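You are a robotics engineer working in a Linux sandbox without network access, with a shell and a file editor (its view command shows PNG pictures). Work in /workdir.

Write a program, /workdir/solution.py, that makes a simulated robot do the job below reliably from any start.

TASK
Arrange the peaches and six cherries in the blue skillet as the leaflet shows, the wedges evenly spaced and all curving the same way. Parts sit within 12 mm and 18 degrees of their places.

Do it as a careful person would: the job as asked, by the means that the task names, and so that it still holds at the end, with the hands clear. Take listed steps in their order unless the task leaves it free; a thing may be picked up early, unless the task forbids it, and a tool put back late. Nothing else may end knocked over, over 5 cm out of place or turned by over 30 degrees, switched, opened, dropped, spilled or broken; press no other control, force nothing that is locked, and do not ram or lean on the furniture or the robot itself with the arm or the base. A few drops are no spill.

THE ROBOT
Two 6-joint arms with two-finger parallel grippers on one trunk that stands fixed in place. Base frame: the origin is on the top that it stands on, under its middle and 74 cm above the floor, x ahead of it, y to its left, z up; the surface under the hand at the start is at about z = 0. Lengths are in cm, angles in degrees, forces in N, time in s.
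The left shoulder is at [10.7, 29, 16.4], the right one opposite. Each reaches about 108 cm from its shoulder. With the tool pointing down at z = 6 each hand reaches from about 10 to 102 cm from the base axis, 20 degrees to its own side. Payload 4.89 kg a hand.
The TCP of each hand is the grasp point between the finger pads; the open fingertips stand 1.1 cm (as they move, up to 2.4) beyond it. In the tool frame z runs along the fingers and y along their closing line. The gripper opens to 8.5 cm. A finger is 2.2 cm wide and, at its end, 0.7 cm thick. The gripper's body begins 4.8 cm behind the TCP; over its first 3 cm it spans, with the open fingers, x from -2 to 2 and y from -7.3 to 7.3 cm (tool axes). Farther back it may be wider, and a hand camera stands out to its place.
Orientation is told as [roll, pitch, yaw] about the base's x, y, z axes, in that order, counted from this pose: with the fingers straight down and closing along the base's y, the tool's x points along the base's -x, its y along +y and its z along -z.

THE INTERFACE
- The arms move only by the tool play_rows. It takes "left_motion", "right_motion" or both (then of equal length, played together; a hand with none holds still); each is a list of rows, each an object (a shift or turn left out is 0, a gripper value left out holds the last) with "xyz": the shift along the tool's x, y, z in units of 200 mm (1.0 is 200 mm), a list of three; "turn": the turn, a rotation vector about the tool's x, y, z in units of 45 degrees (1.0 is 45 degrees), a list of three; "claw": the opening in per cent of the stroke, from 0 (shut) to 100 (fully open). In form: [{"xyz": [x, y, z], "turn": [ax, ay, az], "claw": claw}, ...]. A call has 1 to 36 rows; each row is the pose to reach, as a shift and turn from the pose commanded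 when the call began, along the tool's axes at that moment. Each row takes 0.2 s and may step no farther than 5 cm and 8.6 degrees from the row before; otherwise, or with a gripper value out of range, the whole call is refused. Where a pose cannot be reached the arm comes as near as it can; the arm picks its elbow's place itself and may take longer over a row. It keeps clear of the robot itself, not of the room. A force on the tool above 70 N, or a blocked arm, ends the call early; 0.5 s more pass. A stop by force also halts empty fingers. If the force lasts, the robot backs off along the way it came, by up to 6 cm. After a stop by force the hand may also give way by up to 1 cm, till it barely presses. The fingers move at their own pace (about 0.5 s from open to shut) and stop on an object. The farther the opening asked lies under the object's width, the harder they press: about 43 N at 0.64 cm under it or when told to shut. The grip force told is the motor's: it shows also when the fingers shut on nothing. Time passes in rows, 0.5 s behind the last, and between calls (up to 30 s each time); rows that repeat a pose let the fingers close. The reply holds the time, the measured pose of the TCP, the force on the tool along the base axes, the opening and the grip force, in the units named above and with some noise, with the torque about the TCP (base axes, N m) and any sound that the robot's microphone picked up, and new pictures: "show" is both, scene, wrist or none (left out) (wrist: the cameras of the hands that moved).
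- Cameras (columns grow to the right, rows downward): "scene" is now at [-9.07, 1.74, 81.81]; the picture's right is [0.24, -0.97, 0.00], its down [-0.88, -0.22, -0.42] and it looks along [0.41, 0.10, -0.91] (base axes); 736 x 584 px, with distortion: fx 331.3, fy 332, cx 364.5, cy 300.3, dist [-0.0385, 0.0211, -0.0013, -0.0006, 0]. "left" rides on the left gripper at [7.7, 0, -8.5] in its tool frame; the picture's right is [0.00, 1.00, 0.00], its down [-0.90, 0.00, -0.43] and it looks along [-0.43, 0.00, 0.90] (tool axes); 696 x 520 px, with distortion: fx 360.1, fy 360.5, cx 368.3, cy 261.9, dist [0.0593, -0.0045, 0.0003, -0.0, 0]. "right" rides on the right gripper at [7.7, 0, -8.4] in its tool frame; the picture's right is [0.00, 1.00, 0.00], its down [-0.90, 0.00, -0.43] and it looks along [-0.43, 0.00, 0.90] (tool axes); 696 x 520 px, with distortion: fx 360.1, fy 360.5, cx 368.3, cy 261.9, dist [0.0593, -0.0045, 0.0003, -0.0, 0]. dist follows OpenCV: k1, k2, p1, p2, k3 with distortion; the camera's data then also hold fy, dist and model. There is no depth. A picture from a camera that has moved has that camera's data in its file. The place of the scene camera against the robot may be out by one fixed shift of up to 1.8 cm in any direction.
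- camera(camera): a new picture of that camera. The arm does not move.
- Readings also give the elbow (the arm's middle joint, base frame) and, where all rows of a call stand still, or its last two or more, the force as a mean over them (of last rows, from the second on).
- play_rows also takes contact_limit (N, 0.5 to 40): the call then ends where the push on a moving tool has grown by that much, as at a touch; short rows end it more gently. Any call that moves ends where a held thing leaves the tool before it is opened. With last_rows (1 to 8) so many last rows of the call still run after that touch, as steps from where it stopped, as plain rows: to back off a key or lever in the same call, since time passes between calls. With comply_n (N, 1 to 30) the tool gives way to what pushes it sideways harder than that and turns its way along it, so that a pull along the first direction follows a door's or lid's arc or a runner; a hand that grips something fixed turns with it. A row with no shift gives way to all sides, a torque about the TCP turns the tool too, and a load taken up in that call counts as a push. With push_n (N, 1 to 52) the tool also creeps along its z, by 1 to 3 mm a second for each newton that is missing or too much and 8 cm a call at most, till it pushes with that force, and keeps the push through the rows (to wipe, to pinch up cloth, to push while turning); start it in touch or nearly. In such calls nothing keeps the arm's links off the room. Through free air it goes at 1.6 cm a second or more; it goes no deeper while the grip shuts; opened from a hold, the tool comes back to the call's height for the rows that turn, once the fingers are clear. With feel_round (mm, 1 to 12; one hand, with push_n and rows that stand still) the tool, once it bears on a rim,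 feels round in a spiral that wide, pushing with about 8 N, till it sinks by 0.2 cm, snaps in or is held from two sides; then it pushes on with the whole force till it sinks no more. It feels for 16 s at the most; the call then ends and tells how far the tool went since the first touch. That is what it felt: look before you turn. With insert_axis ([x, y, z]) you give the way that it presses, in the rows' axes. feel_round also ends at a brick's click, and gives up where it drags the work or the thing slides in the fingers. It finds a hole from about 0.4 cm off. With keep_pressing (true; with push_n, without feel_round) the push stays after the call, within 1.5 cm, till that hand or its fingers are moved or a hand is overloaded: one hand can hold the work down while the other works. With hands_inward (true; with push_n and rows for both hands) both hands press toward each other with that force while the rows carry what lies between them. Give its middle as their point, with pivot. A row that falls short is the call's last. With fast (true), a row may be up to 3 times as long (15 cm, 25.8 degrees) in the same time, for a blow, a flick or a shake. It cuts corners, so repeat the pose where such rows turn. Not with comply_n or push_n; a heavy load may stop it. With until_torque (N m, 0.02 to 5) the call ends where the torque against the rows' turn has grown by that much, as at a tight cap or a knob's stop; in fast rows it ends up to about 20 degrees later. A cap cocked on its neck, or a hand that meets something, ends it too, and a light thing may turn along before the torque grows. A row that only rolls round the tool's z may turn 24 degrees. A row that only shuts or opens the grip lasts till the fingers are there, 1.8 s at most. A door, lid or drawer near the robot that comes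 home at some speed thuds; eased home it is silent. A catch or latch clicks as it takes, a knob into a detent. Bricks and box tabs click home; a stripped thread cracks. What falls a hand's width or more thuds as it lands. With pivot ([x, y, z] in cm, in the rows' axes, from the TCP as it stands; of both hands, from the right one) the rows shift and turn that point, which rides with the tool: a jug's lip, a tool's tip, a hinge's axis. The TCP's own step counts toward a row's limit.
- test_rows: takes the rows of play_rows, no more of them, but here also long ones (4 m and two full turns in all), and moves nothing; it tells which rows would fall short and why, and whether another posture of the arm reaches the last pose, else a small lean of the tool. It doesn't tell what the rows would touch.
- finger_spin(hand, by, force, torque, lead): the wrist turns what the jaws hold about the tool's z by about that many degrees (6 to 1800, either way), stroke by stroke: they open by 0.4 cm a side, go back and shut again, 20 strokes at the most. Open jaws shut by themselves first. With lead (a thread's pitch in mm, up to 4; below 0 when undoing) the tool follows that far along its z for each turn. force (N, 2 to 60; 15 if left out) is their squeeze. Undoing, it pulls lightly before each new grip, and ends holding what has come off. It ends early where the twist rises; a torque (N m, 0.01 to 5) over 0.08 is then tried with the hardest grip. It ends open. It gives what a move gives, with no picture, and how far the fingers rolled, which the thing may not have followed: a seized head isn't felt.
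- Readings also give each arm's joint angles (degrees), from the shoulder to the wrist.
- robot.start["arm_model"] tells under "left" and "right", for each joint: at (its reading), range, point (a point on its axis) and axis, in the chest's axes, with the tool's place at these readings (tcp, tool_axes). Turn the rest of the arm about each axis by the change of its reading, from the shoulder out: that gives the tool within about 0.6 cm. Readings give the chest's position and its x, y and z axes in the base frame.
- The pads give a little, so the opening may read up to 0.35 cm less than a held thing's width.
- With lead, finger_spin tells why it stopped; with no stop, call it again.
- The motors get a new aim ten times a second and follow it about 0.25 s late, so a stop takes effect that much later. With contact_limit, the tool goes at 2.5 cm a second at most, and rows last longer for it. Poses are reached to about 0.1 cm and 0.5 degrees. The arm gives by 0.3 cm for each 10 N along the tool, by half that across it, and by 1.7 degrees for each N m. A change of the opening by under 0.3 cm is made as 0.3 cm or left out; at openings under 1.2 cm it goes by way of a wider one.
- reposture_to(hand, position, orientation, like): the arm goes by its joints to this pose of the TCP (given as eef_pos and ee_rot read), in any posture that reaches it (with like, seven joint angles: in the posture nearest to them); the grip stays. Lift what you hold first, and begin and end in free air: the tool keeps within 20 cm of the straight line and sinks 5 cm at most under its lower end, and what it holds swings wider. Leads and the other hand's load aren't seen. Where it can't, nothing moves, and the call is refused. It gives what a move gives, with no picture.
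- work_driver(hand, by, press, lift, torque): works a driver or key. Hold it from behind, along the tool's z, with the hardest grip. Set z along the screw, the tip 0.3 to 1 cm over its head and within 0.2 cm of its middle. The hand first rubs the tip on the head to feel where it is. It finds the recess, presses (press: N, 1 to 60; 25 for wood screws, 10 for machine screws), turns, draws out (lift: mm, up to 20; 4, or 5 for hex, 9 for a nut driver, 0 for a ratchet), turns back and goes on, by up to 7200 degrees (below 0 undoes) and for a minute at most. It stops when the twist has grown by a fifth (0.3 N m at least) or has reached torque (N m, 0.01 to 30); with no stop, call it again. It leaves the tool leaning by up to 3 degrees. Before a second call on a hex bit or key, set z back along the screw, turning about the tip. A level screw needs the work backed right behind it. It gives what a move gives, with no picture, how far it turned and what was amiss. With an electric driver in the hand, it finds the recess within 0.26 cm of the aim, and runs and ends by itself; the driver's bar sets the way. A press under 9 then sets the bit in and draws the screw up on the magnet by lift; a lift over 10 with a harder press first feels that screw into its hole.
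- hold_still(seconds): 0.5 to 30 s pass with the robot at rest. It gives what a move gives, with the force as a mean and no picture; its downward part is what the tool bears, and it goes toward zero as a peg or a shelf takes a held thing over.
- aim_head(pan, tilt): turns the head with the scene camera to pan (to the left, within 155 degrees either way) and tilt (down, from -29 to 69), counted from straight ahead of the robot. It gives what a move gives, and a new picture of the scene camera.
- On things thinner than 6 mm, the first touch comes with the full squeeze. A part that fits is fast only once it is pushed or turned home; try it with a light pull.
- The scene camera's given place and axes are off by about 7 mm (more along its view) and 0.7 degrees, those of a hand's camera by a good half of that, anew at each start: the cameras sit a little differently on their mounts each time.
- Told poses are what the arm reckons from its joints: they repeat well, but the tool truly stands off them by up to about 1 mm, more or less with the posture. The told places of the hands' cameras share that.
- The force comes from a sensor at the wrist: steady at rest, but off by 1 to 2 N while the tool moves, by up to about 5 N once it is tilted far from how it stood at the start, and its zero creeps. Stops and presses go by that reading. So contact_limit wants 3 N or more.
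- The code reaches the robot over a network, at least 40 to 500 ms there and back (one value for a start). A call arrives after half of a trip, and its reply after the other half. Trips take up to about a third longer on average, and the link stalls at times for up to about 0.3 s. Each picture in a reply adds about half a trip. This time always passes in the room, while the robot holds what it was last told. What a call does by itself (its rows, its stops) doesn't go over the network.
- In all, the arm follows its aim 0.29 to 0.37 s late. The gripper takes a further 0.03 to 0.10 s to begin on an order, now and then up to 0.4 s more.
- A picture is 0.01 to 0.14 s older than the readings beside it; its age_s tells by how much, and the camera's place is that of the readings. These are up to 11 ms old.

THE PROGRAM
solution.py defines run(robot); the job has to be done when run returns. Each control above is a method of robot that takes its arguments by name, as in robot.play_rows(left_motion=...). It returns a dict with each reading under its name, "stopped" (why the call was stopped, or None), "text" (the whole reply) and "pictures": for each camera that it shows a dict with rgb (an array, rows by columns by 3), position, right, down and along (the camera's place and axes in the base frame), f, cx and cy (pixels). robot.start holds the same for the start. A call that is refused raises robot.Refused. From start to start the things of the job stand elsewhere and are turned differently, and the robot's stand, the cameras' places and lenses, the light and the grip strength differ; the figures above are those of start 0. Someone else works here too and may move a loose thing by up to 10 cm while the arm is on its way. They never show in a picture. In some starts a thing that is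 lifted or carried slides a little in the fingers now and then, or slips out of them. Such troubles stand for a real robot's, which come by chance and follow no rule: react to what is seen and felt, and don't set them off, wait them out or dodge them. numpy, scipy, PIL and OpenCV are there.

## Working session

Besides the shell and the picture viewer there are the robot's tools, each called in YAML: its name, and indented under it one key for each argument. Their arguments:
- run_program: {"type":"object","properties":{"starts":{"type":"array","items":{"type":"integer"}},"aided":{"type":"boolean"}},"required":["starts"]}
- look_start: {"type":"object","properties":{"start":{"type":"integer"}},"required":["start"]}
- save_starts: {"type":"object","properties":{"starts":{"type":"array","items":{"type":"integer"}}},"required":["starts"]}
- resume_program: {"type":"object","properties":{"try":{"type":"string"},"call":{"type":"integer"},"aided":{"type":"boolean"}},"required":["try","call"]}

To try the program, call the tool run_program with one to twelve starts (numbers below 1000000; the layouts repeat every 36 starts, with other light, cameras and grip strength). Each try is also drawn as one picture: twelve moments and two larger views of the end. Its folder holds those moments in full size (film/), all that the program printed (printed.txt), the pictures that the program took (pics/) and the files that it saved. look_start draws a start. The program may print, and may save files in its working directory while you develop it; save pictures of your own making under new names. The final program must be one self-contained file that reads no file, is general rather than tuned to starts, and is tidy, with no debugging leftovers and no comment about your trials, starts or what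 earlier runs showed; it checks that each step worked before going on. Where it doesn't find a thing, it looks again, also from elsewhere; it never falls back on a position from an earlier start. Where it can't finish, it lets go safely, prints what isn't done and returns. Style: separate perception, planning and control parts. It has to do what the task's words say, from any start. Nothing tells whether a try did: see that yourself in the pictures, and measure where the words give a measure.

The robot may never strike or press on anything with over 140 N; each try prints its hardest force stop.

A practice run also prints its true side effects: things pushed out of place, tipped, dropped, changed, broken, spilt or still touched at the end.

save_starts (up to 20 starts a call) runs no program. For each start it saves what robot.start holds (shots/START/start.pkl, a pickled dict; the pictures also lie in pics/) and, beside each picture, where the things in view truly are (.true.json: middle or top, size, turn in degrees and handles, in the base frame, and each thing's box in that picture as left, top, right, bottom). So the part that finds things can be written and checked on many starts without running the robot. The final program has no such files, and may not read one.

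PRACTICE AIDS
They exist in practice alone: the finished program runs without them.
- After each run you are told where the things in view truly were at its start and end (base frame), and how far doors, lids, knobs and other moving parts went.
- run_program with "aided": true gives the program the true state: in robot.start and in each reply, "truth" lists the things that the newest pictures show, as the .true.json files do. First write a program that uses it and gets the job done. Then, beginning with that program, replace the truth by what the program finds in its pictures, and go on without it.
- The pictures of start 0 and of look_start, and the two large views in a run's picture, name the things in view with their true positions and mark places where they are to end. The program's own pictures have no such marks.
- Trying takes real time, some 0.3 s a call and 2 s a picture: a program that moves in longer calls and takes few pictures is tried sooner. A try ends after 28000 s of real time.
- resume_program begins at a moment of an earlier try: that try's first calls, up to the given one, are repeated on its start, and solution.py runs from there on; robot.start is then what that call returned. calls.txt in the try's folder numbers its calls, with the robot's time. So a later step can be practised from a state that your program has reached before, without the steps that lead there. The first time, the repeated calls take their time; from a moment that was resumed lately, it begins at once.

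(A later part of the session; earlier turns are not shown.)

```bash
cd /workdir && cat src/10_geometry.py src/20_things.py
```

```text
"""Lay a peach half, ten peach wedges and six cherries in the skillet as the leaflet shows.

Lengths are in cm, angles in degrees, forces in N, places in the robot's base frame.
The parts of this file are: geometry, perception, planning, control and the job itself.
"""
import math
import re
from collections import Counter
from contextlib import suppress
from dataclasses import dataclass, field, replace
from functools import cached_property, partial
from itertools import islice, product, starmap

import cv2
import numpy as np
from scipy.optimize import least_squares
from scipy.spatial.transform import Rotation

# ======================================================================================
# Geometry
# ======================================================================================

X_AXIS, Y_AXIS, UP = np.eye(3)
TOOL_DOWN = np.diag([-1.0, 1.0, -1.0])


def turn(axis, degrees):
    """The rotation about a unit axis."""
    x, y, z = axis
    cross = np.array([[0, -z, y], [z, 0, -x], [-y, x, 0]])
    angle = math.radians(degrees)
    return np.eye(3) + math.sin(angle) * cross + (1 - math.cos(angle)) * cross @ cross


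def heading(degrees):
    """The level unit vector at this bearing."""
    return np.array([math.cos(math.radians(degrees)), math.sin(math.radians(degrees)), 0.0])


def bearing(vector):
    return math.degrees(math.atan2(vector[1], vector[0]))


def wrap(degrees):
    return (degrees + 180) % 360 - 180


def apart(a, b):
    """The level distance between two points."""
    return math.hypot(a[0] - b[0], a[1] - b[1])


def tipping(back):
    """The least rotation that brings the vertical onto the unit vector `back`."""
    axis = np.cross(UP, back)
    sine = np.linalg.norm(axis)
    return np.eye(3) if sine < 1e-9 else turn(axis / sine, math.degrees(math.atan2(sine, back[2])))


@dataclass
class Pose:
    """A place of the TCP and the tool's axes (the columns of R)."""
    p: np.ndarray
    R: np.ndarray

    def shifted(self, shift):
        return Pose(self.p + shift, self.R)

    def raised(self, height):
        return self.shifted(UP * height)

    def to_base(self, points):
        return self.p + np.asarray(points) @ self.R.T

    @property
    def back(self):
        """The direction from the fingertips to the wrist."""
        return -self.R[:, 2]

    @property
    def spin(self):
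        """The yaw that the tool would have if it were stood upright."""
        return bearing(tipping(self.back).T @ -self.R[:, 0])


def mismatch(a, b):
    """How far two poses differ, five degrees counting as a centimetre."""
    return np.linalg.norm(a.p - b.p) + math.degrees(Rotation.from_matrix(a.R.T @ b.R).magnitude()) / 5


def tool_axes(spin, tilt=0.0, toward=0.0):
    """The tool spun about the vertical, then tilted with its wrist toward a bearing."""
    return turn(heading(toward + 90), tilt) @ turn(UP, spin) @ TOOL_DOWN


def around(count):
    """So many level unit vectors, evenly spread from bearing 0."""
    angles = np.linspace(0, 2 * math.pi, count, endpoint=False)
    return np.column_stack([np.cos(angles), np.sin(angles), np.zeros(count)])


def inside_by(polygon, point):
    """How far a point lies inside a level polygon; below zero if it lies outside."""
    return cv2.pointPolygonTest(np.float32(polygon[:, :2]), (float(point[0]), float(point[1])), True)


def convex_outline(points):
    """The corners of the level hull of these points, counterclockwise."""
    return points[cv2.convexHull(np.float32(points[:, :2]), returnPoints=False)[:, 0]] * [1, 1, 0]


def outward_normals(outline):
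    sides = np.roll(outline, -1, axis=0) - outline
    return np.cross(sides, UP) / np.linalg.norm(sides, axis=1)[:, None]


def along_outline(polygon, spacing):
    """Points on the sides of a closed polygon, no farther apart than the spacing."""
    return np.vstack([np.linspace(a, b, math.ceil(apart(a, b) / spacing) + 1)
                      for a, b in zip(polygon, np.roll(polygon, -1, axis=0))])


# ======================================================================================
# The things and the leaflet's pattern
# ======================================================================================

RIM_RADIUS, RIM_HEIGHT, RIM_WIDTH = 13.52, 4.5, 0.35
CARAMEL_RADIUS, CARAMEL_HEIGHT = 12.15, 0.9
HANDLE_REACH, HANDLE_HEIGHT, HANDLE_TOP = 25.8, 4.5, 5.9
TRAY_FLOOR, TRAY_RIM_HEIGHT = 0.5, 1.3
STRAYING = 12.0  # how far from the dishes fruit is looked for


def wedge_surface():
    """A wedge that lies on a cut face, its length along x and its rounded back toward +y."""
    x = np.linspace(-3.0, 3.0, 13)[:, None]
    outer = np.sqrt(3.24 ** 2 - x ** 2) - 0.68
    inner = np.minimum(outer, 0.63 * (1 - (x / 3.0) ** 2))
    radius = np.hstack([inner, (inner + outer) / 2, outer, outer, outer, outer, (inner + outer) / 2, inner])
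    angle = np.radians([0, 0, 0, 17, 33, 50, 50, 50])
    return np.dstack([x + 0 * radius, radius * np.cos(angle) - 1.28, radius * np.sin(angle)])


def round_surface(profile):
    """The body that a list of (radius, height) sweeps about the vertical."""
    return np.array([around(20) * radius + UP * height for radius, height in profile])


@dataclass(frozen=True, eq=False)
class Kind:
    """A kind of fruit: its shape (as rings of points) and the openings of the jaws for it."""
    name: str
    surface: np.ndarray
    middle: float
    least_area: float
    least_agreement: float
    open_gap: float
    near_gap: float
    held_gap: float
    asked_gap: float
    release_gap: float


HALF = Kind('peach half', round_surface([(0.9, 0), (1.9, 0.6), (2.55, 1.4), (2.8, 2.3), (1.5, 2.3)]),
            middle=1.2, least_area=11.5, least_agreement=0.4,
            open_gap=7.0, near_gap=5.8, held_gap=5.1, asked_gap=4.7, release_gap=6.6)
WEDGE = Kind('peach wedge', wedge_surface(),
             middle=0.6, least_area=2.5, least_agreement=0.5,
             open_gap=3.0, near_gap=1.9, held_gap=1.55, asked_gap=1.25, release_gap=2.4)
CHERRY = Kind('cherry', round_surface([(0.35, 0), (0.72, 0.35), (0.87, 0.85), (0.72, 1.35), (0.35, 1.65)]),
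              middle=0.85, least_area=0.6, least_agreement=0.25,
              open_gap=2.8, near_gap=2.15, held_gap=1.7, asked_gap=1.45, release_gap=2.3)
BOAT_ROLLS = -115.0, -85.0  # a wedge can rest on its rounded back like a boat, upright or heeling
HOLLOW_RADIUS, HOLLOW_FLOOR = 1.5, 1.4


@dataclass(eq=False)
class Piece:
    """A piece of fruit, or a place for one. `at` lies under its middle, level with its lowest point."""
    kind: Kind
    at: np.ndarray
    yaw: float = 0.0
    roll: float = 0.0
    pitch: float = 0.0
    propped: bool = False

    @property
    def lies_flat(self):
        return not self.propped and not self.roll

    @property
    def is_boat(self):
        return not self.propped and self.roll in BOAT_ROLLS

    @property
    def points(self):
        return self.surface.reshape(-1, 3)

    @cached_property
    def surface(self):
        axes = turn(UP, self.yaw) @ turn(Y_AXIS, self.pitch) @ turn(X_AXIS, self.roll)
        shape = (self.kind.surface - UP * self.kind.middle) @ axes.T
        return shape + self.at - UP * shape[..., 2].min()


@dataclass
class Skillet:
    centre: np.ndarray
    handle: float

    def place(self, kind, radius, angle):
        """A place on the caramel; the angle counts from the handle."""
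        direction = self.handle + angle
        return Piece(kind, self.centre + radius * heading(direction) + UP * CARAMEL_HEIGHT, direction)


@dataclass
class World:
    """What is known of the worktop. A tray is given by its four corners."""
    skillet: Skillet
    trays: list = field(default_factory=list)
    pieces: list = field(default_factory=list)

    def pattern(self):
        """The places of the leaflet, grouped into its steps. The first cherry goes into the half's hollow."""
        middle = self.skillet.place(HALF, 0, 0)
        half = self.nearest(HALF, middle.at, 1.0) or middle
        return [[middle],
                [self.skillet.place(WEDGE, 7.8, angle) for angle in range(0, 360, 36)],
                [Piece(CHERRY, half.at + UP * 2.0)]
                + [self.skillet.place(CHERRY, 10.3, angle) for angle in range(18, 360, 72)]]

    def in_skillet(self, point):
        return apart(point, self.skillet.centre) < RIM_RADIUS

    def floor_at(self, point):
        if self.in_skillet(point):
            return CARAMEL_HEIGHT
        return TRAY_FLOOR if any(inside_by(tray, point) > 0 for tray in self.trays) else 0.0

    def support_at(self, point, kind):
        """The height at which a piece rests here; a cherry may sit in the half's hollow."""
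        half = self.nearest(HALF, point, HOLLOW_RADIUS) if kind is CHERRY else None
        return half.at[2] + HOLLOW_FLOOR if half else self.floor_at(point)

    def on_a_dish(self, point, margin=0.0):
        return (apart(point, self.skillet.centre) < RIM_RADIUS + margin
                or any(inside_by(tray, point) > -margin for tray in self.trays))

    def dishes_outline(self):
        """The convex outline round the skillet and the trays."""
        return convex_outline(np.vstack([self.skillet.centre + around(24) * (RIM_RADIUS + RIM_WIDTH), *self.trays]))

    def far_side(self):
        """Points on that part of the dishes' outline which faces away from the robot, toward the leaflet."""
        outline = self.dishes_outline()
        return np.array([point for point in along_outline(outline, 2.0) if inside_by(outline, point + X_AXIS) < -0.8])

    def may_hold_fruit(self, point):
        """Whether fruit may have strayed here: near the dishes, but not behind them, where the leaflet shows fruit."""
        abreast = min(self.far_side(), key=lambda edge: abs(edge[1] - point[1]))
        return self.on_a_dish(point) or self.on_a_dish(point, STRAYING) and point[0] < abreast[0] + 1

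    def nearest(self, kind, point, within):
        near = [piece for piece in self.pieces if piece.kind is kind and apart(piece.at, point) < within]
        return min(near, key=lambda piece: apart(piece.at, point), default=None)
```

```bash
cd /workdir && cat src/35_fruit.py
```

```text
# ---------------------------------------------------------------- the fruit

def cherry_votes(picture):
    """For each pixel, from 1 where it has a cherry's colour to -1 where it has not."""
    red, green, blue = cv2.split(picture.colour)
    purple = ((red + blue) / 2 - green) / (red + 0.05)
    votes = np.minimum((purple - 0.17) / 0.04, (red - np.maximum(green, blue) - 0.03) / 0.03)
    return with_glints(np.clip(votes, -1, 1), picture, widest=0.5)


def peach_votes(picture):
    """For each pixel, from 1 where it has a peach's colour to -1 where it has not.

    Peach is yellower than the caramel. A sheen adds white light, which leaves the hue of the
    squared colours as it is; where the sheen washes the colour out, a pixel says little.
    """
    red, green, blue = cv2.split(picture.colour)
    hue = (green ** 2 - blue ** 2) / np.maximum(red ** 2 - blue ** 2, 1e-3)
    plain = np.minimum((green - (red + blue) / 2 - 0.011) / 0.015, (red - blue - 0.14) / 0.05)
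    shiny = np.minimum.reduce([(hue - 0.36) / 0.025, (red - blue - 0.2) / 0.05, (0.8 * red - blue) / 0.04])
    not_green = np.where(picture.rgb[..., 0] > 245, 1, (red - green) / 0.04)
    pale = np.clip((green - 0.35) / 0.25, 0, 1) * (red > green - 0.1)
    votes = np.clip(np.minimum(np.maximum(plain, shiny), not_green), 0.7 * pale - 1, 1)
    return with_glints(votes, picture, widest=1.3)


def with_glints(votes, picture, widest):
    """The votes with bright gaps of up to this width, and the small holes in patches, counted for the colour."""
    scale = picture.lens[0, 0] / picture.position[2]
    size = 2 * round(widest * scale / 2) + 1
    patches = np.uint8(votes > 0.5)
    bridged = cv2.morphologyEx(patches, cv2.MORPH_CLOSE, cv2.getStructuringElement(cv2.MORPH_ELLIPSE, (size, size)))
    patches |= bridged & (picture.colour[..., 0] > 0.95) & (picture.colour[..., 0] > picture.colour[..., 1] - 0.2)
    _, gaps, facts, _ = cv2.connectedComponentsWithStats(1 - patches, connectivity=4)
    small = facts[:, cv2.CC_STAT_AREA] < (3 * widest * scale) ** 2
    return np.where((patches > 0) | small[gaps], np.maximum(votes, 0.7), votes)


def hull_mask(shape, pixels):
    return cv2.fillConvexPoly(np.zeros(shape[:2], np.uint8), cv2.convexHull(np.int32(pixels)), 1) > 0


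def open_view(picture, skillet, inside):
    """Where the picture shows the skillet's inside, or else what lies outside it, without the hand in the way."""
    height, width = shape = picture.rgb.shape[:2]
    rim = picture.project(skillet.centre + around(90) * RIM_RADIUS + UP * RIM_HEIGHT)
    foot = picture.project(skillet.centre + around(90) * CARAMEL_RADIUS)
    area = hull_mask(shape, rim) if inside else ~hull_mask(shape, np.vstack([rim, foot]))
    tips = picture.project(picture.hand)
    sides = [[x, y] for x in (0, width) for y in (0.7 * height, height)]
    return area & ~hull_mask(shape, np.vstack([tips, sides]))


class Evidence:
    """The votes of one picture for fruit of a kind's colour; they are 0 where it shows nothing."""

    def __init__(self, picture, kind, skillet, inside):
        self.picture, self.shown = picture, open_view(picture, skillet, inside)
        self.votes = (cherry_votes if kind is CHERRY else peach_votes)(picture) * self.shown
        self.unexplained = self.votes.copy()

    def cover(self, piece):
        """The window of the picture round a piece, the piece's silhouette in it, and its whole area."""
        pixels = self.picture.project(piece.surface)
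        low = np.int32(pixels.min(axis=(0, 1)))
        size = np.minimum(np.int32(pixels.max(axis=(0, 1))) + 2 - low, 400)
        mask = np.zeros(size[::-1], np.uint8)
        rings = np.int32((pixels - low) * 16)
        for first in range(0, len(rings) - 1, 3):
            cv2.fillConvexPoly(mask, cv2.convexHull(rings[first:first + 4].reshape(-1, 2)), 1, cv2.LINE_8, 4)
        (left, top), (right, bottom) = np.clip([low, low + size], 0, self.shown.shape[::-1])
        inner = mask[max(top - low[1], 0):, max(left - low[0], 0):][:bottom - top, :right - left]
        return np.s_[top:bottom, left:right], inner > 0, max(cv2.countNonZero(mask), 1)

    def pixel_size(self, point):
        return max((point - self.picture.position) @ self.picture.axes[:, 2], 1.0) / self.picture.lens[0, 0]

    def gain(self, piece):
        """The square centimetres of fruit that a piece would explain, less those that speak against it."""
        window, mask, _ = self.cover(piece)
        return self.unexplained[window][mask].sum() * self.pixel_size(piece.at) ** 2

    def share_shown(self, piece):
        window, mask, area = self.cover(piece)
        return self.shown[window][mask].sum() / area

    def agreement(self, piece):
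        """The mean vote on as much of the piece as is shown."""
        window, mask, _ = self.cover(piece)
        return self.votes[window][mask].sum() / max(self.shown[window][mask].sum(), 1)

    def leave_to_explain(self, pieces):
        self.unexplained = self.votes.copy()
        for piece in pieces:
            window, mask, _ = self.cover(piece)
            self.unexplained[window][mask] = np.minimum(self.votes[window][mask], 0)

    def thick_spots(self, height, least):
        """Points at a height under the middles of unexplained patches that are at least so thick."""
        depth = cv2.distanceTransform(np.uint8(self.unexplained > 0.3), cv2.DIST_L2, 3)
        rows, columns = np.nonzero((depth > 2.5) & (depth == cv2.dilate(depth, np.ones((21, 21)))))
        if not len(rows):
            return []
        points = self.picture.on_level(np.column_stack([columns, rows]), height)
        return [(2 * radius * self.pixel_size(point), point) for radius, point in zip(depth[rows, columns], points)
                if 2 * radius * self.pixel_size(point) > least and self.picture.looks_down_on(point)]


def climb(piece, views, steps, rounds):
    """Move a piece by ever smaller steps to where it explains the most. Returns its gain and the piece."""
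    def moved(piece, change):
        at = piece.at + turn(UP, piece.yaw) @ change[:3]
        return replace(piece, at=at, yaw=piece.yaw + change[3], roll=piece.roll + change[4], pitch=piece.pitch + change[5])

    changes = np.diag(steps)[np.nonzero(steps)]
    changes = np.vstack([changes, -changes])
    best, floor = sum(view.gain(piece) for view in views), piece.at[2] - 1e-6
    for _ in range(12 * rounds):
        before = best
        for change in changes:
            trial = moved(piece, change)
            gain = sum(view.gain(trial) for view in views) if trial.at[2] > floor else -math.inf
            if gain > best:
                best, piece = gain, trial
        if best == before:
            changes, rounds = changes / 2, rounds - 1
            if not rounds:
                break
    return best, piece


def fit_flat(piece, views, step, rounds):
    return climb(piece, views, step * np.array([1, 1, 0, 18 * (piece.kind is WEDGE), 0, 0]), rounds)


def fit_freely(piece, views):
    """The best fit of a piece that may be propped up or turned over; it takes more than one view."""
    steps = np.array([0.5, 0.5, 0.5, 12, 20, 12]) * ([1, 1, 1, 0, 0, 0] if piece.kind is CHERRY else 1)
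    rolls = {WEDGE: range(-115, 245, 45), HALF: (0, 180), CHERRY: (0,)}[piece.kind]
    fits = [climb(replace(piece, roll=roll, pitch=0.0, propped=True), views, steps, 3) for roll in rolls]
    return max(fits, key=lambda fit: fit[0])


def fit_at(spot, kind, views, world):
    """The gain and the piece of a kind that best explains a thick spot."""
    at = np.append(spot[:2], world.support_at(spot, kind))
    fits = [fit_flat(Piece(kind, at, yaw), views, 0.8, 2) for yaw in range(0, 360, 45 if kind is WEDGE else 360)]
    fits = [fit_flat(piece, views, 0.2, 2) for _, piece in sorted(fits, key=lambda fit: -fit[0])[:3]]
    return max(fits, key=lambda fit: fit[0])


def showing(views, piece):
    """Those of the views that show a piece well."""
    return [view for view in views if view.picture.looks_down_on(piece.at) and view.share_shown(piece) > 0.75]


def least_agreement(views, piece):
    return min((view.agreement(piece) for view in showing(views, piece)), default=1.0)


def settle(piece, views, world):
    """A piece's exact place, and how it lies if it does not seem to lie flat."""
    floor = np.append(piece.at[:2], world.support_at(piece.at, piece.kind))
    gain, piece = fit_flat(Piece(piece.kind, floor, piece.yaw), views, 0.15, 3)
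    if least_agreement(views, piece) < 0.85:
        others = [fit_freely(piece, views)]
        for roll, swing in product(BOAT_ROLLS, (0, 180)) if piece.kind is WEDGE else ():
            boat_gain, boat = fit_flat(replace(piece, yaw=piece.yaw + swing, roll=roll), views, 0.6, 4)
            others.append((boat_gain * 1.06, boat))
        other_gain, other = max(others, key=lambda fit: fit[0])
        if other_gain > 1.15 * gain:
            return other
    return piece


def explain(views, world, kinds, wanted, unmoved):
    """The pieces that explain the views' patches: those that have not moved, then one for each thick patch left."""
    pieces, tried = list(unmoved), []
    while len(tried) < 30:
        for view in views:
            view.leave_to_explain(pieces)
        spots = [spot for view in views for spot in view.thick_spots(TRAY_FLOOR + 1, 0.9)
                 if wanted(spot[1]) and all(apart(spot[1], other) > 0.8 for other in tried)]
        if not spots:
            break
        _, spot = max(spots, key=lambda spot: spot[0])
        tried.append(spot)
        one_half = any(piece.kind is HALF for piece in pieces + world.pieces)
        fits = [fit_at(spot, kind, views, world) for kind in kinds if not (kind is HALF and one_half)]
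        fits = [(gain, piece) for gain, piece in fits if gain > piece.kind.least_area * max(2, len(showing(views, piece)))]
        if fits:
            pieces.append(max(fits, key=lambda fit: fit[0])[1])
    for index, piece in enumerate(pieces):
        if len(shown_by := showing(views, piece)) > 1:
            for view in shown_by:
                view.leave_to_explain(pieces[:index] + pieces[index + 1:])
            pieces[index] = settle(piece, shown_by, world)
    return pieces


def find_pieces(pictures, world):
    """The world's pieces, with those that two or more of these pictures show found anew."""
    found, kept = [], []
    for inside, kinds in product((True, False), ((HALF, WEDGE), (CHERRY,))):
        views = [Evidence(picture, kinds[0], world.skillet, inside) for picture in pictures]

        def believable(piece):
            return len(showing(views, piece)) > 1 and (world.on_a_dish(piece.at) or least_agreement(views, piece) > 0.4)

        def wanted(point):
            return world.in_skillet(point) == inside and world.may_hold_fruit(point)

        known = [piece for piece in world.pieces if piece.kind in kinds and world.in_skillet(piece.at) == inside]
        unmoved = [piece for piece in known if piece.lies_flat and least_agreement(views, piece) > 0.8]
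        found += filter(believable, explain(views, replace(world, pieces=found + kept), kinds, wanted, unmoved))
        kept += [piece for piece in known if len(showing(views, piece)) < 2]
    return found + [piece for piece in kept if not replace(world, pieces=found).nearest(piece.kind, piece.at, 1.2)]


def follow(picture, world, piece):
    """A piece as one picture shows it at about its known place; None if it does not lie so there."""
    view = Evidence(picture, piece.kind, world.skillet, world.in_skillet(piece.at))
    if view.share_shown(piece) < 0.6:
        return piece
    view.leave_to_explain([other for other in world.pieces
                           if other is not piece and (other.kind is CHERRY) == (piece.kind is CHERRY)])
    _, now = fit_flat(piece, [view], 0.5, 4)
    return now if view.agreement(now) > piece.kind.least_agreement else None
```

```bash
cd /workdir && cat src/40_planning.py
```

```text
# ======================================================================================
# Planning
# ======================================================================================

TRAVEL_HEIGHT = 11.0
FINGER_HALF_WIDTH, FINGER_THICKNESS = 1.1, 0.7
OPEN, SHUT = 8.5, 0.0
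SHOULDER_BACK = -52.0  # beyond this angle the elbow meets the trunk


# ---------------------------------------------------------------- the arms' reach

class Kinematics:
    """An arm's joints, from the robot's own model of it, in the posture that it starts in."""

    def __init__(self, model, chest):
        moving = [i for i, (low, high) in enumerate(model['range']) if high > low]
        self.zero = np.array(model['at'])[moving]
        self.limits = np.array(model['range'])[moving] + np.outer([5, 5, 6, 5, 5, 5], [1, -1])
        self.limits[1, 0] = max(self.limits[1, 0], SHOULDER_BACK)
        self.points = np.array(model['point'])[moving] + chest
        axes = np.array(model['axis'])[moving]
        self.axes = axes / np.linalg.norm(axes, axis=1)[:, None]
        self.tool = Pose(np.array(model['tcp']) + chest, np.array(model['tool_axes']).T)
        self.base = self.points[0] * [1, 1, 0]

    def forward(self, joints):
        """The tool's pose, and a point on and the direction of each joint's axis."""
        R, shift, points, axes = np.eye(3), np.zeros(3), [], []
        for point, axis, angle in zip(self.points, self.axes, joints - self.zero):
            point, axis = R @ point + shift, R @ axis
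            points.append(point)
            axes.append(axis)
            step = turn(axis, angle)
            R, shift = step @ R, step @ (shift - point) + point
        return Pose(R @ self.tool.p + shift, R @ self.tool.R), np.array(points), np.array(axes)

    def solve(self, pose):
        """The joint angles for a pose, whatever their limits; None if there are none."""
        joints = self.zero.copy()
        joints[0] += wrap(bearing(pose.p - self.base) - bearing(self.tool.p - self.base)) * self.axes[0, 2]
        for _ in range(30):
            now, points, axes = self.forward(joints)
            error = np.r_[pose.p - now.p, 30 * (now.back - pose.back)]
            if np.linalg.norm(error) < 0.05:
                roll = pose.R[:, 0] @ now.R[:, :2]
                joints[-1] = wrap(joints[-1] + bearing(roll) * np.sign(axes[-1] @ now.R[:, 2]))
                return joints
            jacobian = np.vstack([np.cross(axes, now.p - points).T, 30 * np.cross(axes, -now.back).T])[:, :-1]
            step = np.degrees(np.linalg.solve(jacobian.T @ jacobian + np.eye(5), jacobian.T @ error))
            joints[:-1] += step * min(1, 30 / np.abs(step).max())
        return None

    def leeway(self, pose, gap=WEDGE.open_gap):
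        """About how far the hand is from the end of a joint or from its own shoulder; below zero beyond."""
        joints = self.solve(pose)
        if joints is None:
            return -10.0
        to_ends = np.minimum(joints - self.limits[:, 0], self.limits[:, 1] - joints).min()
        column, shoulder = self.forward(joints)[1][:2]
        housing = np.vstack([np.linspace(column, column + 1.1 * (shoulder - column), 4), self.base + UP * 7])
        return min(to_ends / 2, clearance(pose, gap, housing) - 8.0)

    def leeway_down_to(self, pose):
        return min(self.leeway(pose), self.leeway(hover(pose)))

    def outward(self, point):
        return bearing(point - self.base)

    def eased(self, pose, gap=WEDGE.open_gap):
        """The pose, shifted away from the arm's base if that gives the hand the leeway that it lacks."""
        shifted = (pose.shifted(distance * heading(self.outward(pose.p))) for distance in range(0, 15, 3))
        return next((other for other in shifted if self.leeway(other, gap) > 1), pose)

    def between(self, a, b):
        """Poses on a straight line from a to b that spin the way round that the wrist allows."""
        from_joints, to_joints = self.solve(a), self.solve(b)
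        spin = wrap(b.spin - a.spin)
        if from_joints is not None and to_joints is not None:
            change = (to_joints - from_joints) * np.sign(self.axes[:, 2])
            spin += 360 * round((change[0] + change[-1] - spin) / 360)
        count = max(1, math.ceil(abs(spin) / 40), math.ceil(apart(a.p, b.p) / 12))
        poses = []
        for share in np.arange(1, count + 1) / count:
            back = a.back + (b.back - a.back) * share
            axes = tipping(back / np.linalg.norm(back)) @ tool_axes(a.spin + spin * share)
            poses.append(Pose(a.p + (b.p - a.p) * share, axes))
        return poses

    def route(self, a, b, height):
        """A way from a to b that goes up, across at a height, and down. It keeps off the arm's shoulder."""
        across = [hover(a, height), *self.between(hover(a, height), hover(b, height))]
        return [hover(a), *map(self.eased, [hover(a), *across, hover(b)]), hover(b), b]


def hover(pose, height=TRAVEL_HEIGHT):
    return pose.raised(max(0.0, height - pose.p[2]))


# ---------------------------------------------------------------- the hand's shape

def fingertip(gap):
    """How far the fingertips stand beyond the TCP at this opening; they swing on links."""
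    link = 5.715
    return 2.4 - link + math.sqrt(link ** 2 - (gap / 2 - 0.5) ** 2)


def hand_boxes(gap):
    """The half of the hand at +y, as boxes (least x, y, z, most x, y, z) in the tool's axes."""
    pad, tip, side = gap / 2, fingertip(gap), FINGER_HALF_WIDTH
    return np.array([[-side, pad, tip - 0.8, side, pad + FINGER_THICKNESS, tip],
                     [-side, pad, tip - 4.4, side, pad + 1.3, tip - 0.8],
                     [-1.4, pad, tip - 7.0, 1.4, pad + 3.1, tip - 4.4],
                     [-2.0, -1, -10.0, 2.0, 6.2 + 0.13 * gap, -5.6],
                     [-4.5, -1, -30.0, 4.5, 4.5, -8.0],
                     [4.0, -1, -12.5, 10.2, 2.5, -7.0]])


def clearance(pose, gap, points):
    """The least distance from the hand to these points; below zero where they lie inside it."""
    local = (points - pose.p) @ pose.R
    local[:, 1] = np.abs(local[:, 1])
    boxes = hand_boxes(gap)[:, None]
    beyond = np.maximum(boxes[..., :3] - local, local - boxes[..., 3:])
    distances = np.linalg.norm(np.maximum(beyond, 0), axis=-1) + np.minimum(beyond.max(axis=-1), 0)
    return distances.min(initial=10.0)


def standing(point, R, gap):
    """The pose in which the fingertips stand on either side of a point, the lowest corner level with it."""
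    middle = point - R[:, 2] * fingertip(gap)
    return Pose(np.append(middle[:2], point[2] - fingertip_corners(R, gap)[:, 2].min()), R)


def fingertip_corners(R, gap):
    """The eight corners of the two fingertips, from the TCP."""
    return np.array([[x, side * (gap / 2 + y), fingertip(gap)] for x in (-FINGER_HALF_WIDTH, FINGER_HALF_WIDTH)
                     for side in (-1, 1) for y in (0, FINGER_THICKNESS)]) @ R.T


# ---------------------------------------------------------------- what is in the way

class Obstacles:
    """Points on all that a hand must keep off. The leaflet is taken to lean back from right behind the dishes."""

    def __init__(self, world):
        centre, handle = world.skillet.centre, heading(world.skillet.handle)
        wall = [centre + around(120) * radius + UP * height for radius, height in
                ((CARAMEL_RADIUS, 1.3), (12.6, 2.9), (13.2, RIM_HEIGHT + 0.3),
                 (RIM_RADIUS + RIM_WIDTH, RIM_HEIGHT + 0.3), (RIM_RADIUS, 2.5))]
        grip = [centre + np.outer(np.arange(RIM_RADIUS, HANDLE_REACH, 0.8), handle) + np.cross(UP, handle) * side
                + UP * height for side in (-1.6, 0, 1.6) for height in (2.5, HANDLE_TOP)]
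        rims = [along_outline(tray + 0.5 * np.sign(tray.mean(axis=0) - tray), 0.6) + UP * (TRAY_RIM_HEIGHT - 0.1)
                for tray in world.trays]
        self.dishes = np.vstack(wall + grip + rims)
        self.pieces = {piece: piece.points for piece in world.pieces}
        far_side = world.far_side()
        self.leaflet = np.vstack([far_side + X_AXIS * (0.5 + 0.38 * height) + UP * height for height in range(2, 27, 3)])

    def near(self, point, moved, within=14):
        """The points near a place, but for those of the piece that is being moved."""
        points = np.vstack([self.dishes] + [surface for piece, surface in self.pieces.items() if piece is not moved])
        return points[np.hypot(*(points - point)[:, :2].T) < within]

    def room_for(self, piece, moved):
        """How far a piece would lie from all else, up to 5 cm; below zero where it would overlap something."""
        points, outline = self.near(piece.at, moved, within=8), convex_outline(piece.points)
        points = points[(points[:, 2] > piece.at[2] + 0.1) & (points[:, 2] < piece.points[:, 2].max() + 0.5)]
        normals = outward_normals(outline)
        return (points @ normals.T - np.sum(outline * normals, axis=1)).max(axis=1).min(initial=5.0)

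    def entangled(self, piece, moved):
        """Whether a piece is seen to be propped up, or must be so since it overlaps something."""
        return piece.propped or self.room_for(piece, moved) < -0.25

    def cost(self, poses, gap, moved):
        """How tight it gets for the hand at these poses; infinite if it does not fit."""
        points = self.near(poses[len(poses) // 2].p, moved)
        room = min(clearance(pose, gap, points) for pose in poses)
        room_behind = min(clearance(pose, gap, self.leaflet) for pose in poses[::max(1, len(poses) - 1)])
        if min(room, room_behind) < -0.3:
            return math.inf
        return 3 * max(0.0, 0.7 - room) + 10 * max(0.0, -room) + max(0.0, 1 - room_behind)


# ---------------------------------------------------------------- grasps

@dataclass(frozen=True)
class Hold:
    """How the jaws stand to a piece. Their spin and the bearing of their tilt count from its yaw."""
    spin: float
    tilt: float
    toward: float
    cost: float = 0.0


WEDGE_HOLDS = [Hold(0, 26, 90), Hold(180, 26, 90, cost=0.3)]
ROUND_HOLDS = [Hold(0, tilt, 0, cost=tilt / 15) for tilt in (0, 10, 20, 30, 38)]


def grasp_pose(piece, hold, gap):
    """The pose in which the jaws, at this opening, stand round a piece.

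    A wedge would squirt out of upright jaws, so they lean toward its back, with the lower
    fingertip on the floor. Round fruit is taken at its widest.
    """
    R = tool_axes(piece.yaw + hold.spin, hold.tilt, piece.yaw + hold.toward)
    if piece.kind is WEDGE:
        return standing(piece.at + 0.3 * heading(piece.yaw + 90), R, gap)
    height, depth = (2.2, 1.0) if piece.kind is HALF else (0.9, 0.45)
    tilt = math.radians(hold.tilt)
    depth = min(depth, (height - 0.15 - FINGER_HALF_WIDTH * math.sin(tilt)) / math.cos(tilt))
    return Pose(piece.at + UP * height - R[:, 2] * (fingertip(piece.kind.held_gap) - depth), R)


@dataclass(eq=False)
class Stance:
    """A way to stand the jaws round a piece or its place, turned as `piece` is."""
    piece: Piece
    hold: Hold
    pose: Pose
    cost: float


def holds_for(piece):
    return WEDGE_HOLDS if piece.kind is WEDGE else ROUND_HOLDS


def either_way(piece):
    """The piece, and a boat also as it is described from its other side."""
    if not piece.is_boat:
        return [piece]
    return [piece, replace(piece, yaw=piece.yaw + 180, roll=2 * BOAT_ROLLS[0] - piece.roll)]


# ---------------------------------------------------------------- strokes with the fingertips

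SWIVEL_TILT, SWIVEL_LAG, SWIVEL_STEP = 18, 28, 42
PECK_LENGTH, PECK_RISE = 1.2, 0.45
SCOOP_GAP, SCOOP_TILT, SCOOP_THROW = 5.0, 30, 3.7
SCOOP_PATH = [(-2.0, 1.45), (0.8, 1.45), (-0.7, 1.45), (-0.7, 0.1), (0.9, 0.1), (1.5, 0.5), (2.2, 1.1), (3.0, 1.4)]


@dataclass(eq=False)
class Stroke:
    """The poses that take the fingertips against a piece, and how the piece should lie afterwards.

    The jaws are wider by `slack` on their way down and up.
    """
    poses: list
    gap: float
    outcome: Piece
    slack: float = 0.0
    cost: float = 0.0

    @property
    def key_poses(self):
        return self.poses[0], self.poses[len(self.poses) // 2], self.poses[-1]


@dataclass(frozen=True)
class Pusher:
    """How the fingers are set for a push. With a spin of 0 they go side by side."""
    gap: float
    spin: float
    slack: float = 0.0


BLADE, FORK = Pusher(SHUT, 90), Pusher(1.4, 0, slack=0.6)


@dataclass(frozen=True)
class Push:
    """A way to push a piece without turning it. The fingers face a bearing from its yaw, and go at a slant to that."""
    facing: float
    effort: float
    slant: float = 0.0
    pushers: tuple = BLADE, FORK
    heights: tuple = 0.15, 0.45, 0.85, 1.45  # the higher ones pass over a tray's rim
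    worth_of_leaning_ahead: float = 0.0


ROUND_PUSHES = [Push(facing, effort=0.4) for facing in range(0, 360, 30)]
WEDGE_PUSHES = ([Push(-90, effort=0.4), Push(90, effort=0.6)]
                + [Push(side, 0.8, slant, (FORK,)) for side in (-90, 90) for slant in (-25, 25)]
                + [Push(horn, 1.1, 0, (FORK,), (0.15, 0.45), worth_of_leaning_ahead=3.5) for horn in (16, 164)])


def push_stroke(piece, outcome, push, pusher, R, height):
    """A push by fingers that are set as R. It goes in rising pecks, so that they do not jam on a sloping face."""
    ahead, start = heading(piece.yaw + push.facing), standing(piece.at + UP * height, R, pusher.gap)
    while (room := clearance(start, pusher.gap + pusher.slack, piece.points)) < 0.45:
        start = start.shifted(ahead * min(-0.1, room - 0.45))
    shift = (outcome.at - piece.at) * [1, 1, 0]
    poses = [start]
    for part in np.linspace(0, shift, 1 + math.ceil(np.linalg.norm(shift) / PECK_LENGTH))[1:]:
        poses += [start.shifted(part + 0.75 * ahead + UP * PECK_RISE), start.shifted(part)]
    unseen = ahead @ R[:, 0] < -0.5
    return Stroke(poses, pusher.gap, outcome, pusher.slack,
                  cost=10 * (1 - start.back[2]) - push.worth_of_leaning_ahead * start.back @ ahead + 0.7 * unseen + height)


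def swivel_stroke(wedge, angle, lean, spin):
    """The jaws stand loosely round a wedge and turn it where it lies; it lags behind them.

    The hand leans toward the horn that moves away from the wedge's back, or by `lean` more toward the back.
    """
    sense, roll = np.sign(angle), SWIVEL_TILT * math.sin(math.radians(lean))
    gap, middle = 2.7 - 0.029 * roll, [0.4 * sense, 0.1 + 0.008 * roll, 0.15]
    poses = [standing(wedge.at + turn(UP, yaw) @ middle, tool_axes(yaw + spin, SWIVEL_TILT, yaw + 90 + sense * (90 - lean)), gap)
             for yaw in wedge.yaw + np.linspace(0, angle + sense * SWIVEL_LAG, 11)]
    return Stroke(poses, gap, replace(wedge, yaw=wedge.yaw + angle), slack=1.0)


def scoop_stroke(boat, spin):
    """The lower finger heels a boat over, gets under its raised edge and rolls it onto a cut face."""
    R, forward = tool_axes(boat.yaw + spin, SCOOP_TILT, boat.yaw + 90), heading(boat.yaw - 90)
    corners = np.array(sorted(fingertip_corners(R, SCOOP_GAP), key=lambda corner: corner[2]))
    pad_edge = np.append(corners[2:4, :2].mean(axis=0), corners[0, 2])
    poses = [Pose(boat.at + forward * distance + UP * height - pad_edge, R) for distance, height in SCOOP_PATH]
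    return Stroke(poses, SCOOP_GAP, Piece(WEDGE, boat.at + SCOOP_THROW * forward, boat.yaw), cost=boat.roll < BOAT_ROLLS[0])


# ---------------------------------------------------------------- choices

class Planner:
    """Chooses grasps and strokes for one arm. `can_go` asks the robot whether the arm gets through some poses."""

    def __init__(self, world, kinematics, can_go):
        self.world, self.kinematics, self.can_go = world, kinematics, can_go
        self.obstacles = Obstacles(world)
        self.wedge_holds = WEDGE_HOLDS
        self.checked = {}

    def in_reach(self, poses, leeway=-0.7):
        return all(self.kinematics.leeway_down_to(pose) > leeway for pose in poses) and self.can_go(poses)

    def view(self, point, height, spin):
        """An upright pose about over a point, spun as near as can be to the spin asked; or None."""
        for lift, change in product((0, 5, 10), sorted(range(-180, 180, 20), key=abs)):
            pose = self.kinematics.eased(Pose(np.append(point[:2], height + lift), tool_axes(spin + change)), OPEN)
            if clearance(pose, OPEN, self.obstacles.leaflet) > 0 and self.in_reach([pose], leeway=1):
                return pose
        return None

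    # ------------------------------------------------------------ taking and setting down

    def stances(self, piece, hold, gap, moved, yaw_slack=(0,)):
        """The stances with this hold that fit, the best first. Round fruit may be taken from any side."""
        if piece.kind is WEDGE:
            options = [(replace(side, yaw=side.yaw + slack), abs(slack) / 3 + 2 * (side.roll < BOAT_ROLLS[0]))
                       for side in either_way(piece) for slack in yaw_slack]
        else:
            outward = self.kinematics.outward(piece.at)
            options = [(replace(piece, yaw=outward + spin), abs(spin) / 300) for spin in range(-180, 180, 15)]
        found = []
        for turned, extra in options:
            pose = grasp_pose(turned, hold, gap)
            found.append(Stance(turned, hold, pose, extra + self.obstacles.cost([pose], gap, moved)))
        return sorted((stance for stance in found if stance.cost < math.inf), key=lambda stance: stance.cost)

    def first_in_reach(self, stances, leeway=-0.7):
        """The first stance that the arm gets to with a little to spare, both downward and toward its base."""
        def margins(pose):
            return [pose, pose.raised(-0.7), pose.shifted(-0.5 * heading(self.kinematics.outward(pose.p)))]

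        return next((stance for stance in stances if self.in_reach(margins(stance.pose), leeway)), None)

    def pick_stance(self, piece, hold):
        if (piece, hold) not in self.checked:
            stances = [] if self.obstacles.entangled(piece, piece) else self.stances(piece, hold, piece.kind.open_gap, piece)
            self.checked[piece, hold] = self.first_in_reach(stances, leeway=0.0)
        return self.checked[piece, hold]

    def place_stance(self, place, hold, moved):
        if self.obstacles.room_for(place, moved) < -0.1:
            return None
        return self.first_in_reach(self.stances(place, hold, place.kind.release_gap, moved, (0, -3, 3, -6, 6)))

    def aim_at(self, places):
        """Count only on those holds of a wedge with which one of these places can be served."""
        self.wedge_holds = [hold for hold in WEDGE_HOLDS if any(
            place.kind is WEDGE and self.place_stance(place, hold, None) for place in places)] or WEDGE_HOLDS

    def order(self, places, unfilled, pieces):
        """The unfilled places, each with the pieces to try for it, in the order to serve them.

        A piece that lies on a place goes there. Next come the places that allow only one hold,
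        while there is still a choice of pieces. Places and pieces far from the arm's base go first.
        """
        pieces = sorted(pieces, key=lambda piece: -apart(piece.at, self.kinematics.base))
        ranked = []
        for index in unfilled:
            place = places[index]
            lying_there = [piece for piece in pieces if apart(piece.at, place.at) < 2.5]
            holds = sum(self.kinematics.leeway_down_to(stance.pose) > 0 for hold in WEDGE_HOLDS if place.kind is WEDGE
                        for stance in self.stances(place, hold, WEDGE.release_gap, None))
            rank = not lying_there, holds, -apart(place.at, self.kinematics.base)
            ranked.append((rank, index, lying_there or pieces))
        return [(index, pieces) for _, index, pieces in sorted(ranked, key=lambda entry: entry[0])]

    def transfer(self, pieces, place):
        """The piece to bring to a place and the stance to take it in; None if none can be brought."""
        for piece in pieces:
            best, least = None, math.inf
            for hold in holds_for(piece):
                pick = hold.cost < least and self.pick_stance(piece, hold)
                put = pick and self.place_stance(place, hold, piece)
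                if put and hold.cost + pick.cost + put.cost < least:
                    best, least = (piece, pick), hold.cost + pick.cost + put.cost
            if best:
                return best
        return None

    def free_spots(self, piece):
        """The roomiest spots on the trays; for a boat, which needs much room, also in the skillet."""
        grid = level_grid(WORKTOP, 0, 1.5).reshape(-1, 3)
        rooms = []
        for spot in grid:
            if self.world.on_a_dish(spot, -3.5) and (piece.is_boat or not self.world.in_skillet(spot)):
                nearest = min((apart(point, spot) for point in self.obstacles.near(spot, piece, 6)), default=6)
                rooms.append((nearest - apart(spot, piece.at) / 30, spot + UP * self.world.floor_at(spot)))
        return [spot for _, spot in sorted(rooms, key=lambda room: -room[0]) if self.kinematics.leeway(
            Pose(spot + UP * 3, tool_axes(0, 20, self.kinematics.outward(spot)))) > 0][:40]

    def parking(self, piece):
        """The stances to take a piece and to set it down where it has room; or None."""
        picks = [pick for hold in holds_for(piece) if (pick := self.pick_stance(piece, hold))]
        if not picks:
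            return None
        pick = min(picks, key=lambda pick: pick.cost + pick.hold.cost)
        swings = sorted(range(-180, 180, 30), key=abs) if piece.kind is WEDGE else (0,)
        for spot, swing in product(self.free_spots(piece), swings):
            place = replace(pick.piece, at=spot, yaw=pick.piece.yaw + swing)
            if self.obstacles.room_for(place, piece) > 0.5 and self.shortfall(place, piece) < 0.7:
                stances = self.stances(place, pick.hold, piece.kind.open_gap, piece)
                put = self.first_in_reach([stance for stance in stances if stance.piece.roll == place.roll
                                           and (piece.kind is not WEDGE or stance.piece.yaw == place.yaw)], leeway=0.5)
                if put and (not piece.is_boat or self.scoop(place, piece, spare=0.8)):
                    return pick, put
        return None

    # ------------------------------------------------------------ turning and pushing

    def shortfall(self, piece, moved):
        """How much the best grasp of a piece lacks in reach and in room, were the piece to lie flat."""
        flat = Piece(piece.kind, np.append(piece.at[:2], self.world.floor_at(piece.at)), piece.yaw)
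        if piece.kind is WEDGE:
            grasps = [(replace(flat, yaw=side.yaw), hold) for side in either_way(piece) for hold in self.wedge_holds]
        else:
            outward = self.kinematics.outward(piece.at)
            grasps = [(replace(flat, yaw=outward + spin), ROUND_HOLDS[2]) for spin in range(-90, 90, 30)]
        near, gap, lacks = self.obstacles.near(piece.at, moved), piece.kind.open_gap, []
        for turned, hold in grasps:
            pose = grasp_pose(turned, hold, gap)
            room = min(clearance(pose, gap, near), clearance(pose, gap, self.obstacles.leaflet))
            lacks.append(2 * max(0.0, 0.4 - room) + max(0.0, 1.5 - self.kinematics.leeway_down_to(pose)))
        crowding = max(0.0, 1.5 - self.obstacles.room_for(flat, moved))
        return min(lacks) + crowding * (1.5 if piece.is_boat else 0.3) + self.obstacles.entangled(piece, moved)

    def easiest(self, strokes, moved):
        """Of these strokes, the one with the most room that the arm can make; or None."""
        costs = {}
        for stroke in strokes:
            cost = stroke.cost + self.obstacles.cost(stroke.poses[:1], stroke.gap + stroke.slack, moved)
            if cost < 4.5:
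                cost = max(cost, stroke.cost + self.obstacles.cost(stroke.poses, stroke.gap, moved))
            if cost < 4.5:
                costs[stroke] = cost
        reachable = (stroke for stroke in sorted(costs, key=costs.get)
                     if all(self.kinematics.leeway(pose) > 0.3 for pose in stroke.key_poses))
        return next((stroke for stroke in islice(reachable, 6) if self.in_reach(stroke.key_poses, 0.0)), None)

    def scoop(self, boat, moved, spare=-0.3):
        """The stroke that lays a boat flat, if there is room for it; or None."""
        strokes = []
        for side, spin in product(either_way(boat), (0, 180)):
            stroke = scoop_stroke(side, spin)
            halfway = replace(side, at=(side.at + stroke.outcome.at) / 2)
            if min(self.obstacles.room_for(piece, moved) for piece in (halfway, stroke.outcome)) > spare:
                strokes.append(replace(stroke, cost=stroke.cost + min(1.5, self.shortfall(stroke.outcome, moved))))
        return self.easiest(strokes, moved)

    def swivels(self, wedge, sense):
        """Ever wider turns of a wedge: how it would lie, the effort, and the strokes that begin the turn."""
        for angle in range(20, 190, 10):
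            step = sense * angle / math.ceil(angle / SWIVEL_STEP)
            strokes = starmap(partial(swivel_stroke, wedge, step), product((0, 30, 60, 90), (0, 180)))
            yield replace(wedge, yaw=wedge.yaw + sense * angle), angle / 100, strokes

    def pushes(self, piece, push):
        """Ever longer pushes of a piece: how it would lie, the effort, and the strokes that do it."""
        outward = self.kinematics.outward(piece.at)
        leans = [(0, outward)] + [(tilt, outward + toward) for tilt in (18, 35) for toward in range(0, 360, 45)]

        def strokes(outcome):
            for pusher, spin, lean, height in product(push.pushers, (0, 180), leans, push.heights):
                R = tool_axes(piece.yaw + push.facing + pusher.spin + spin, *lean)
                if pusher.gap * abs(R[2, 1]) < 0.6:
                    yield push_stroke(piece, outcome, push, pusher, R, height)

        for length in range(1 + piece.propped, 9):
            at = piece.at * [1, 1, 0] + length * heading(piece.yaw + push.facing + push.slant)
            outcome = Piece(piece.kind, at + UP * self.world.floor_at(at), piece.yaw, piece.roll * piece.is_boat)
            yield outcome, push.effort + 0.07 * length, strokes(outcome)

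    def shift(self, piece, least_gain):
        """The turn or push that does most to make a piece fit to be taken, if it gains so much; or None."""
        ways = [self.pushes(piece, push) for push in (WEDGE_PUSHES if piece.kind is WEDGE else ROUND_PUSHES)]
        if piece.kind is WEDGE and piece.lies_flat and not self.obstacles.entangled(piece, piece):
            ways += [self.swivels(piece, sense) for sense in (-1, 1)]
        enough = self.shortfall(piece, piece) - least_gain
        snug = min(-0.2, self.obstacles.room_for(piece, piece) - 0.1)
        options = []
        for way in ways:
            for outcome, effort, strokes in way:
                if self.obstacles.room_for(outcome, piece) < snug:
                    break
                if (shortfall := self.shortfall(outcome, piece)) < enough:
                    options.append((shortfall + effort, strokes))
        options.sort(key=lambda option: option[0])
        return next(filter(None, (self.easiest(strokes, piece) for _, strokes in options)), None)
```

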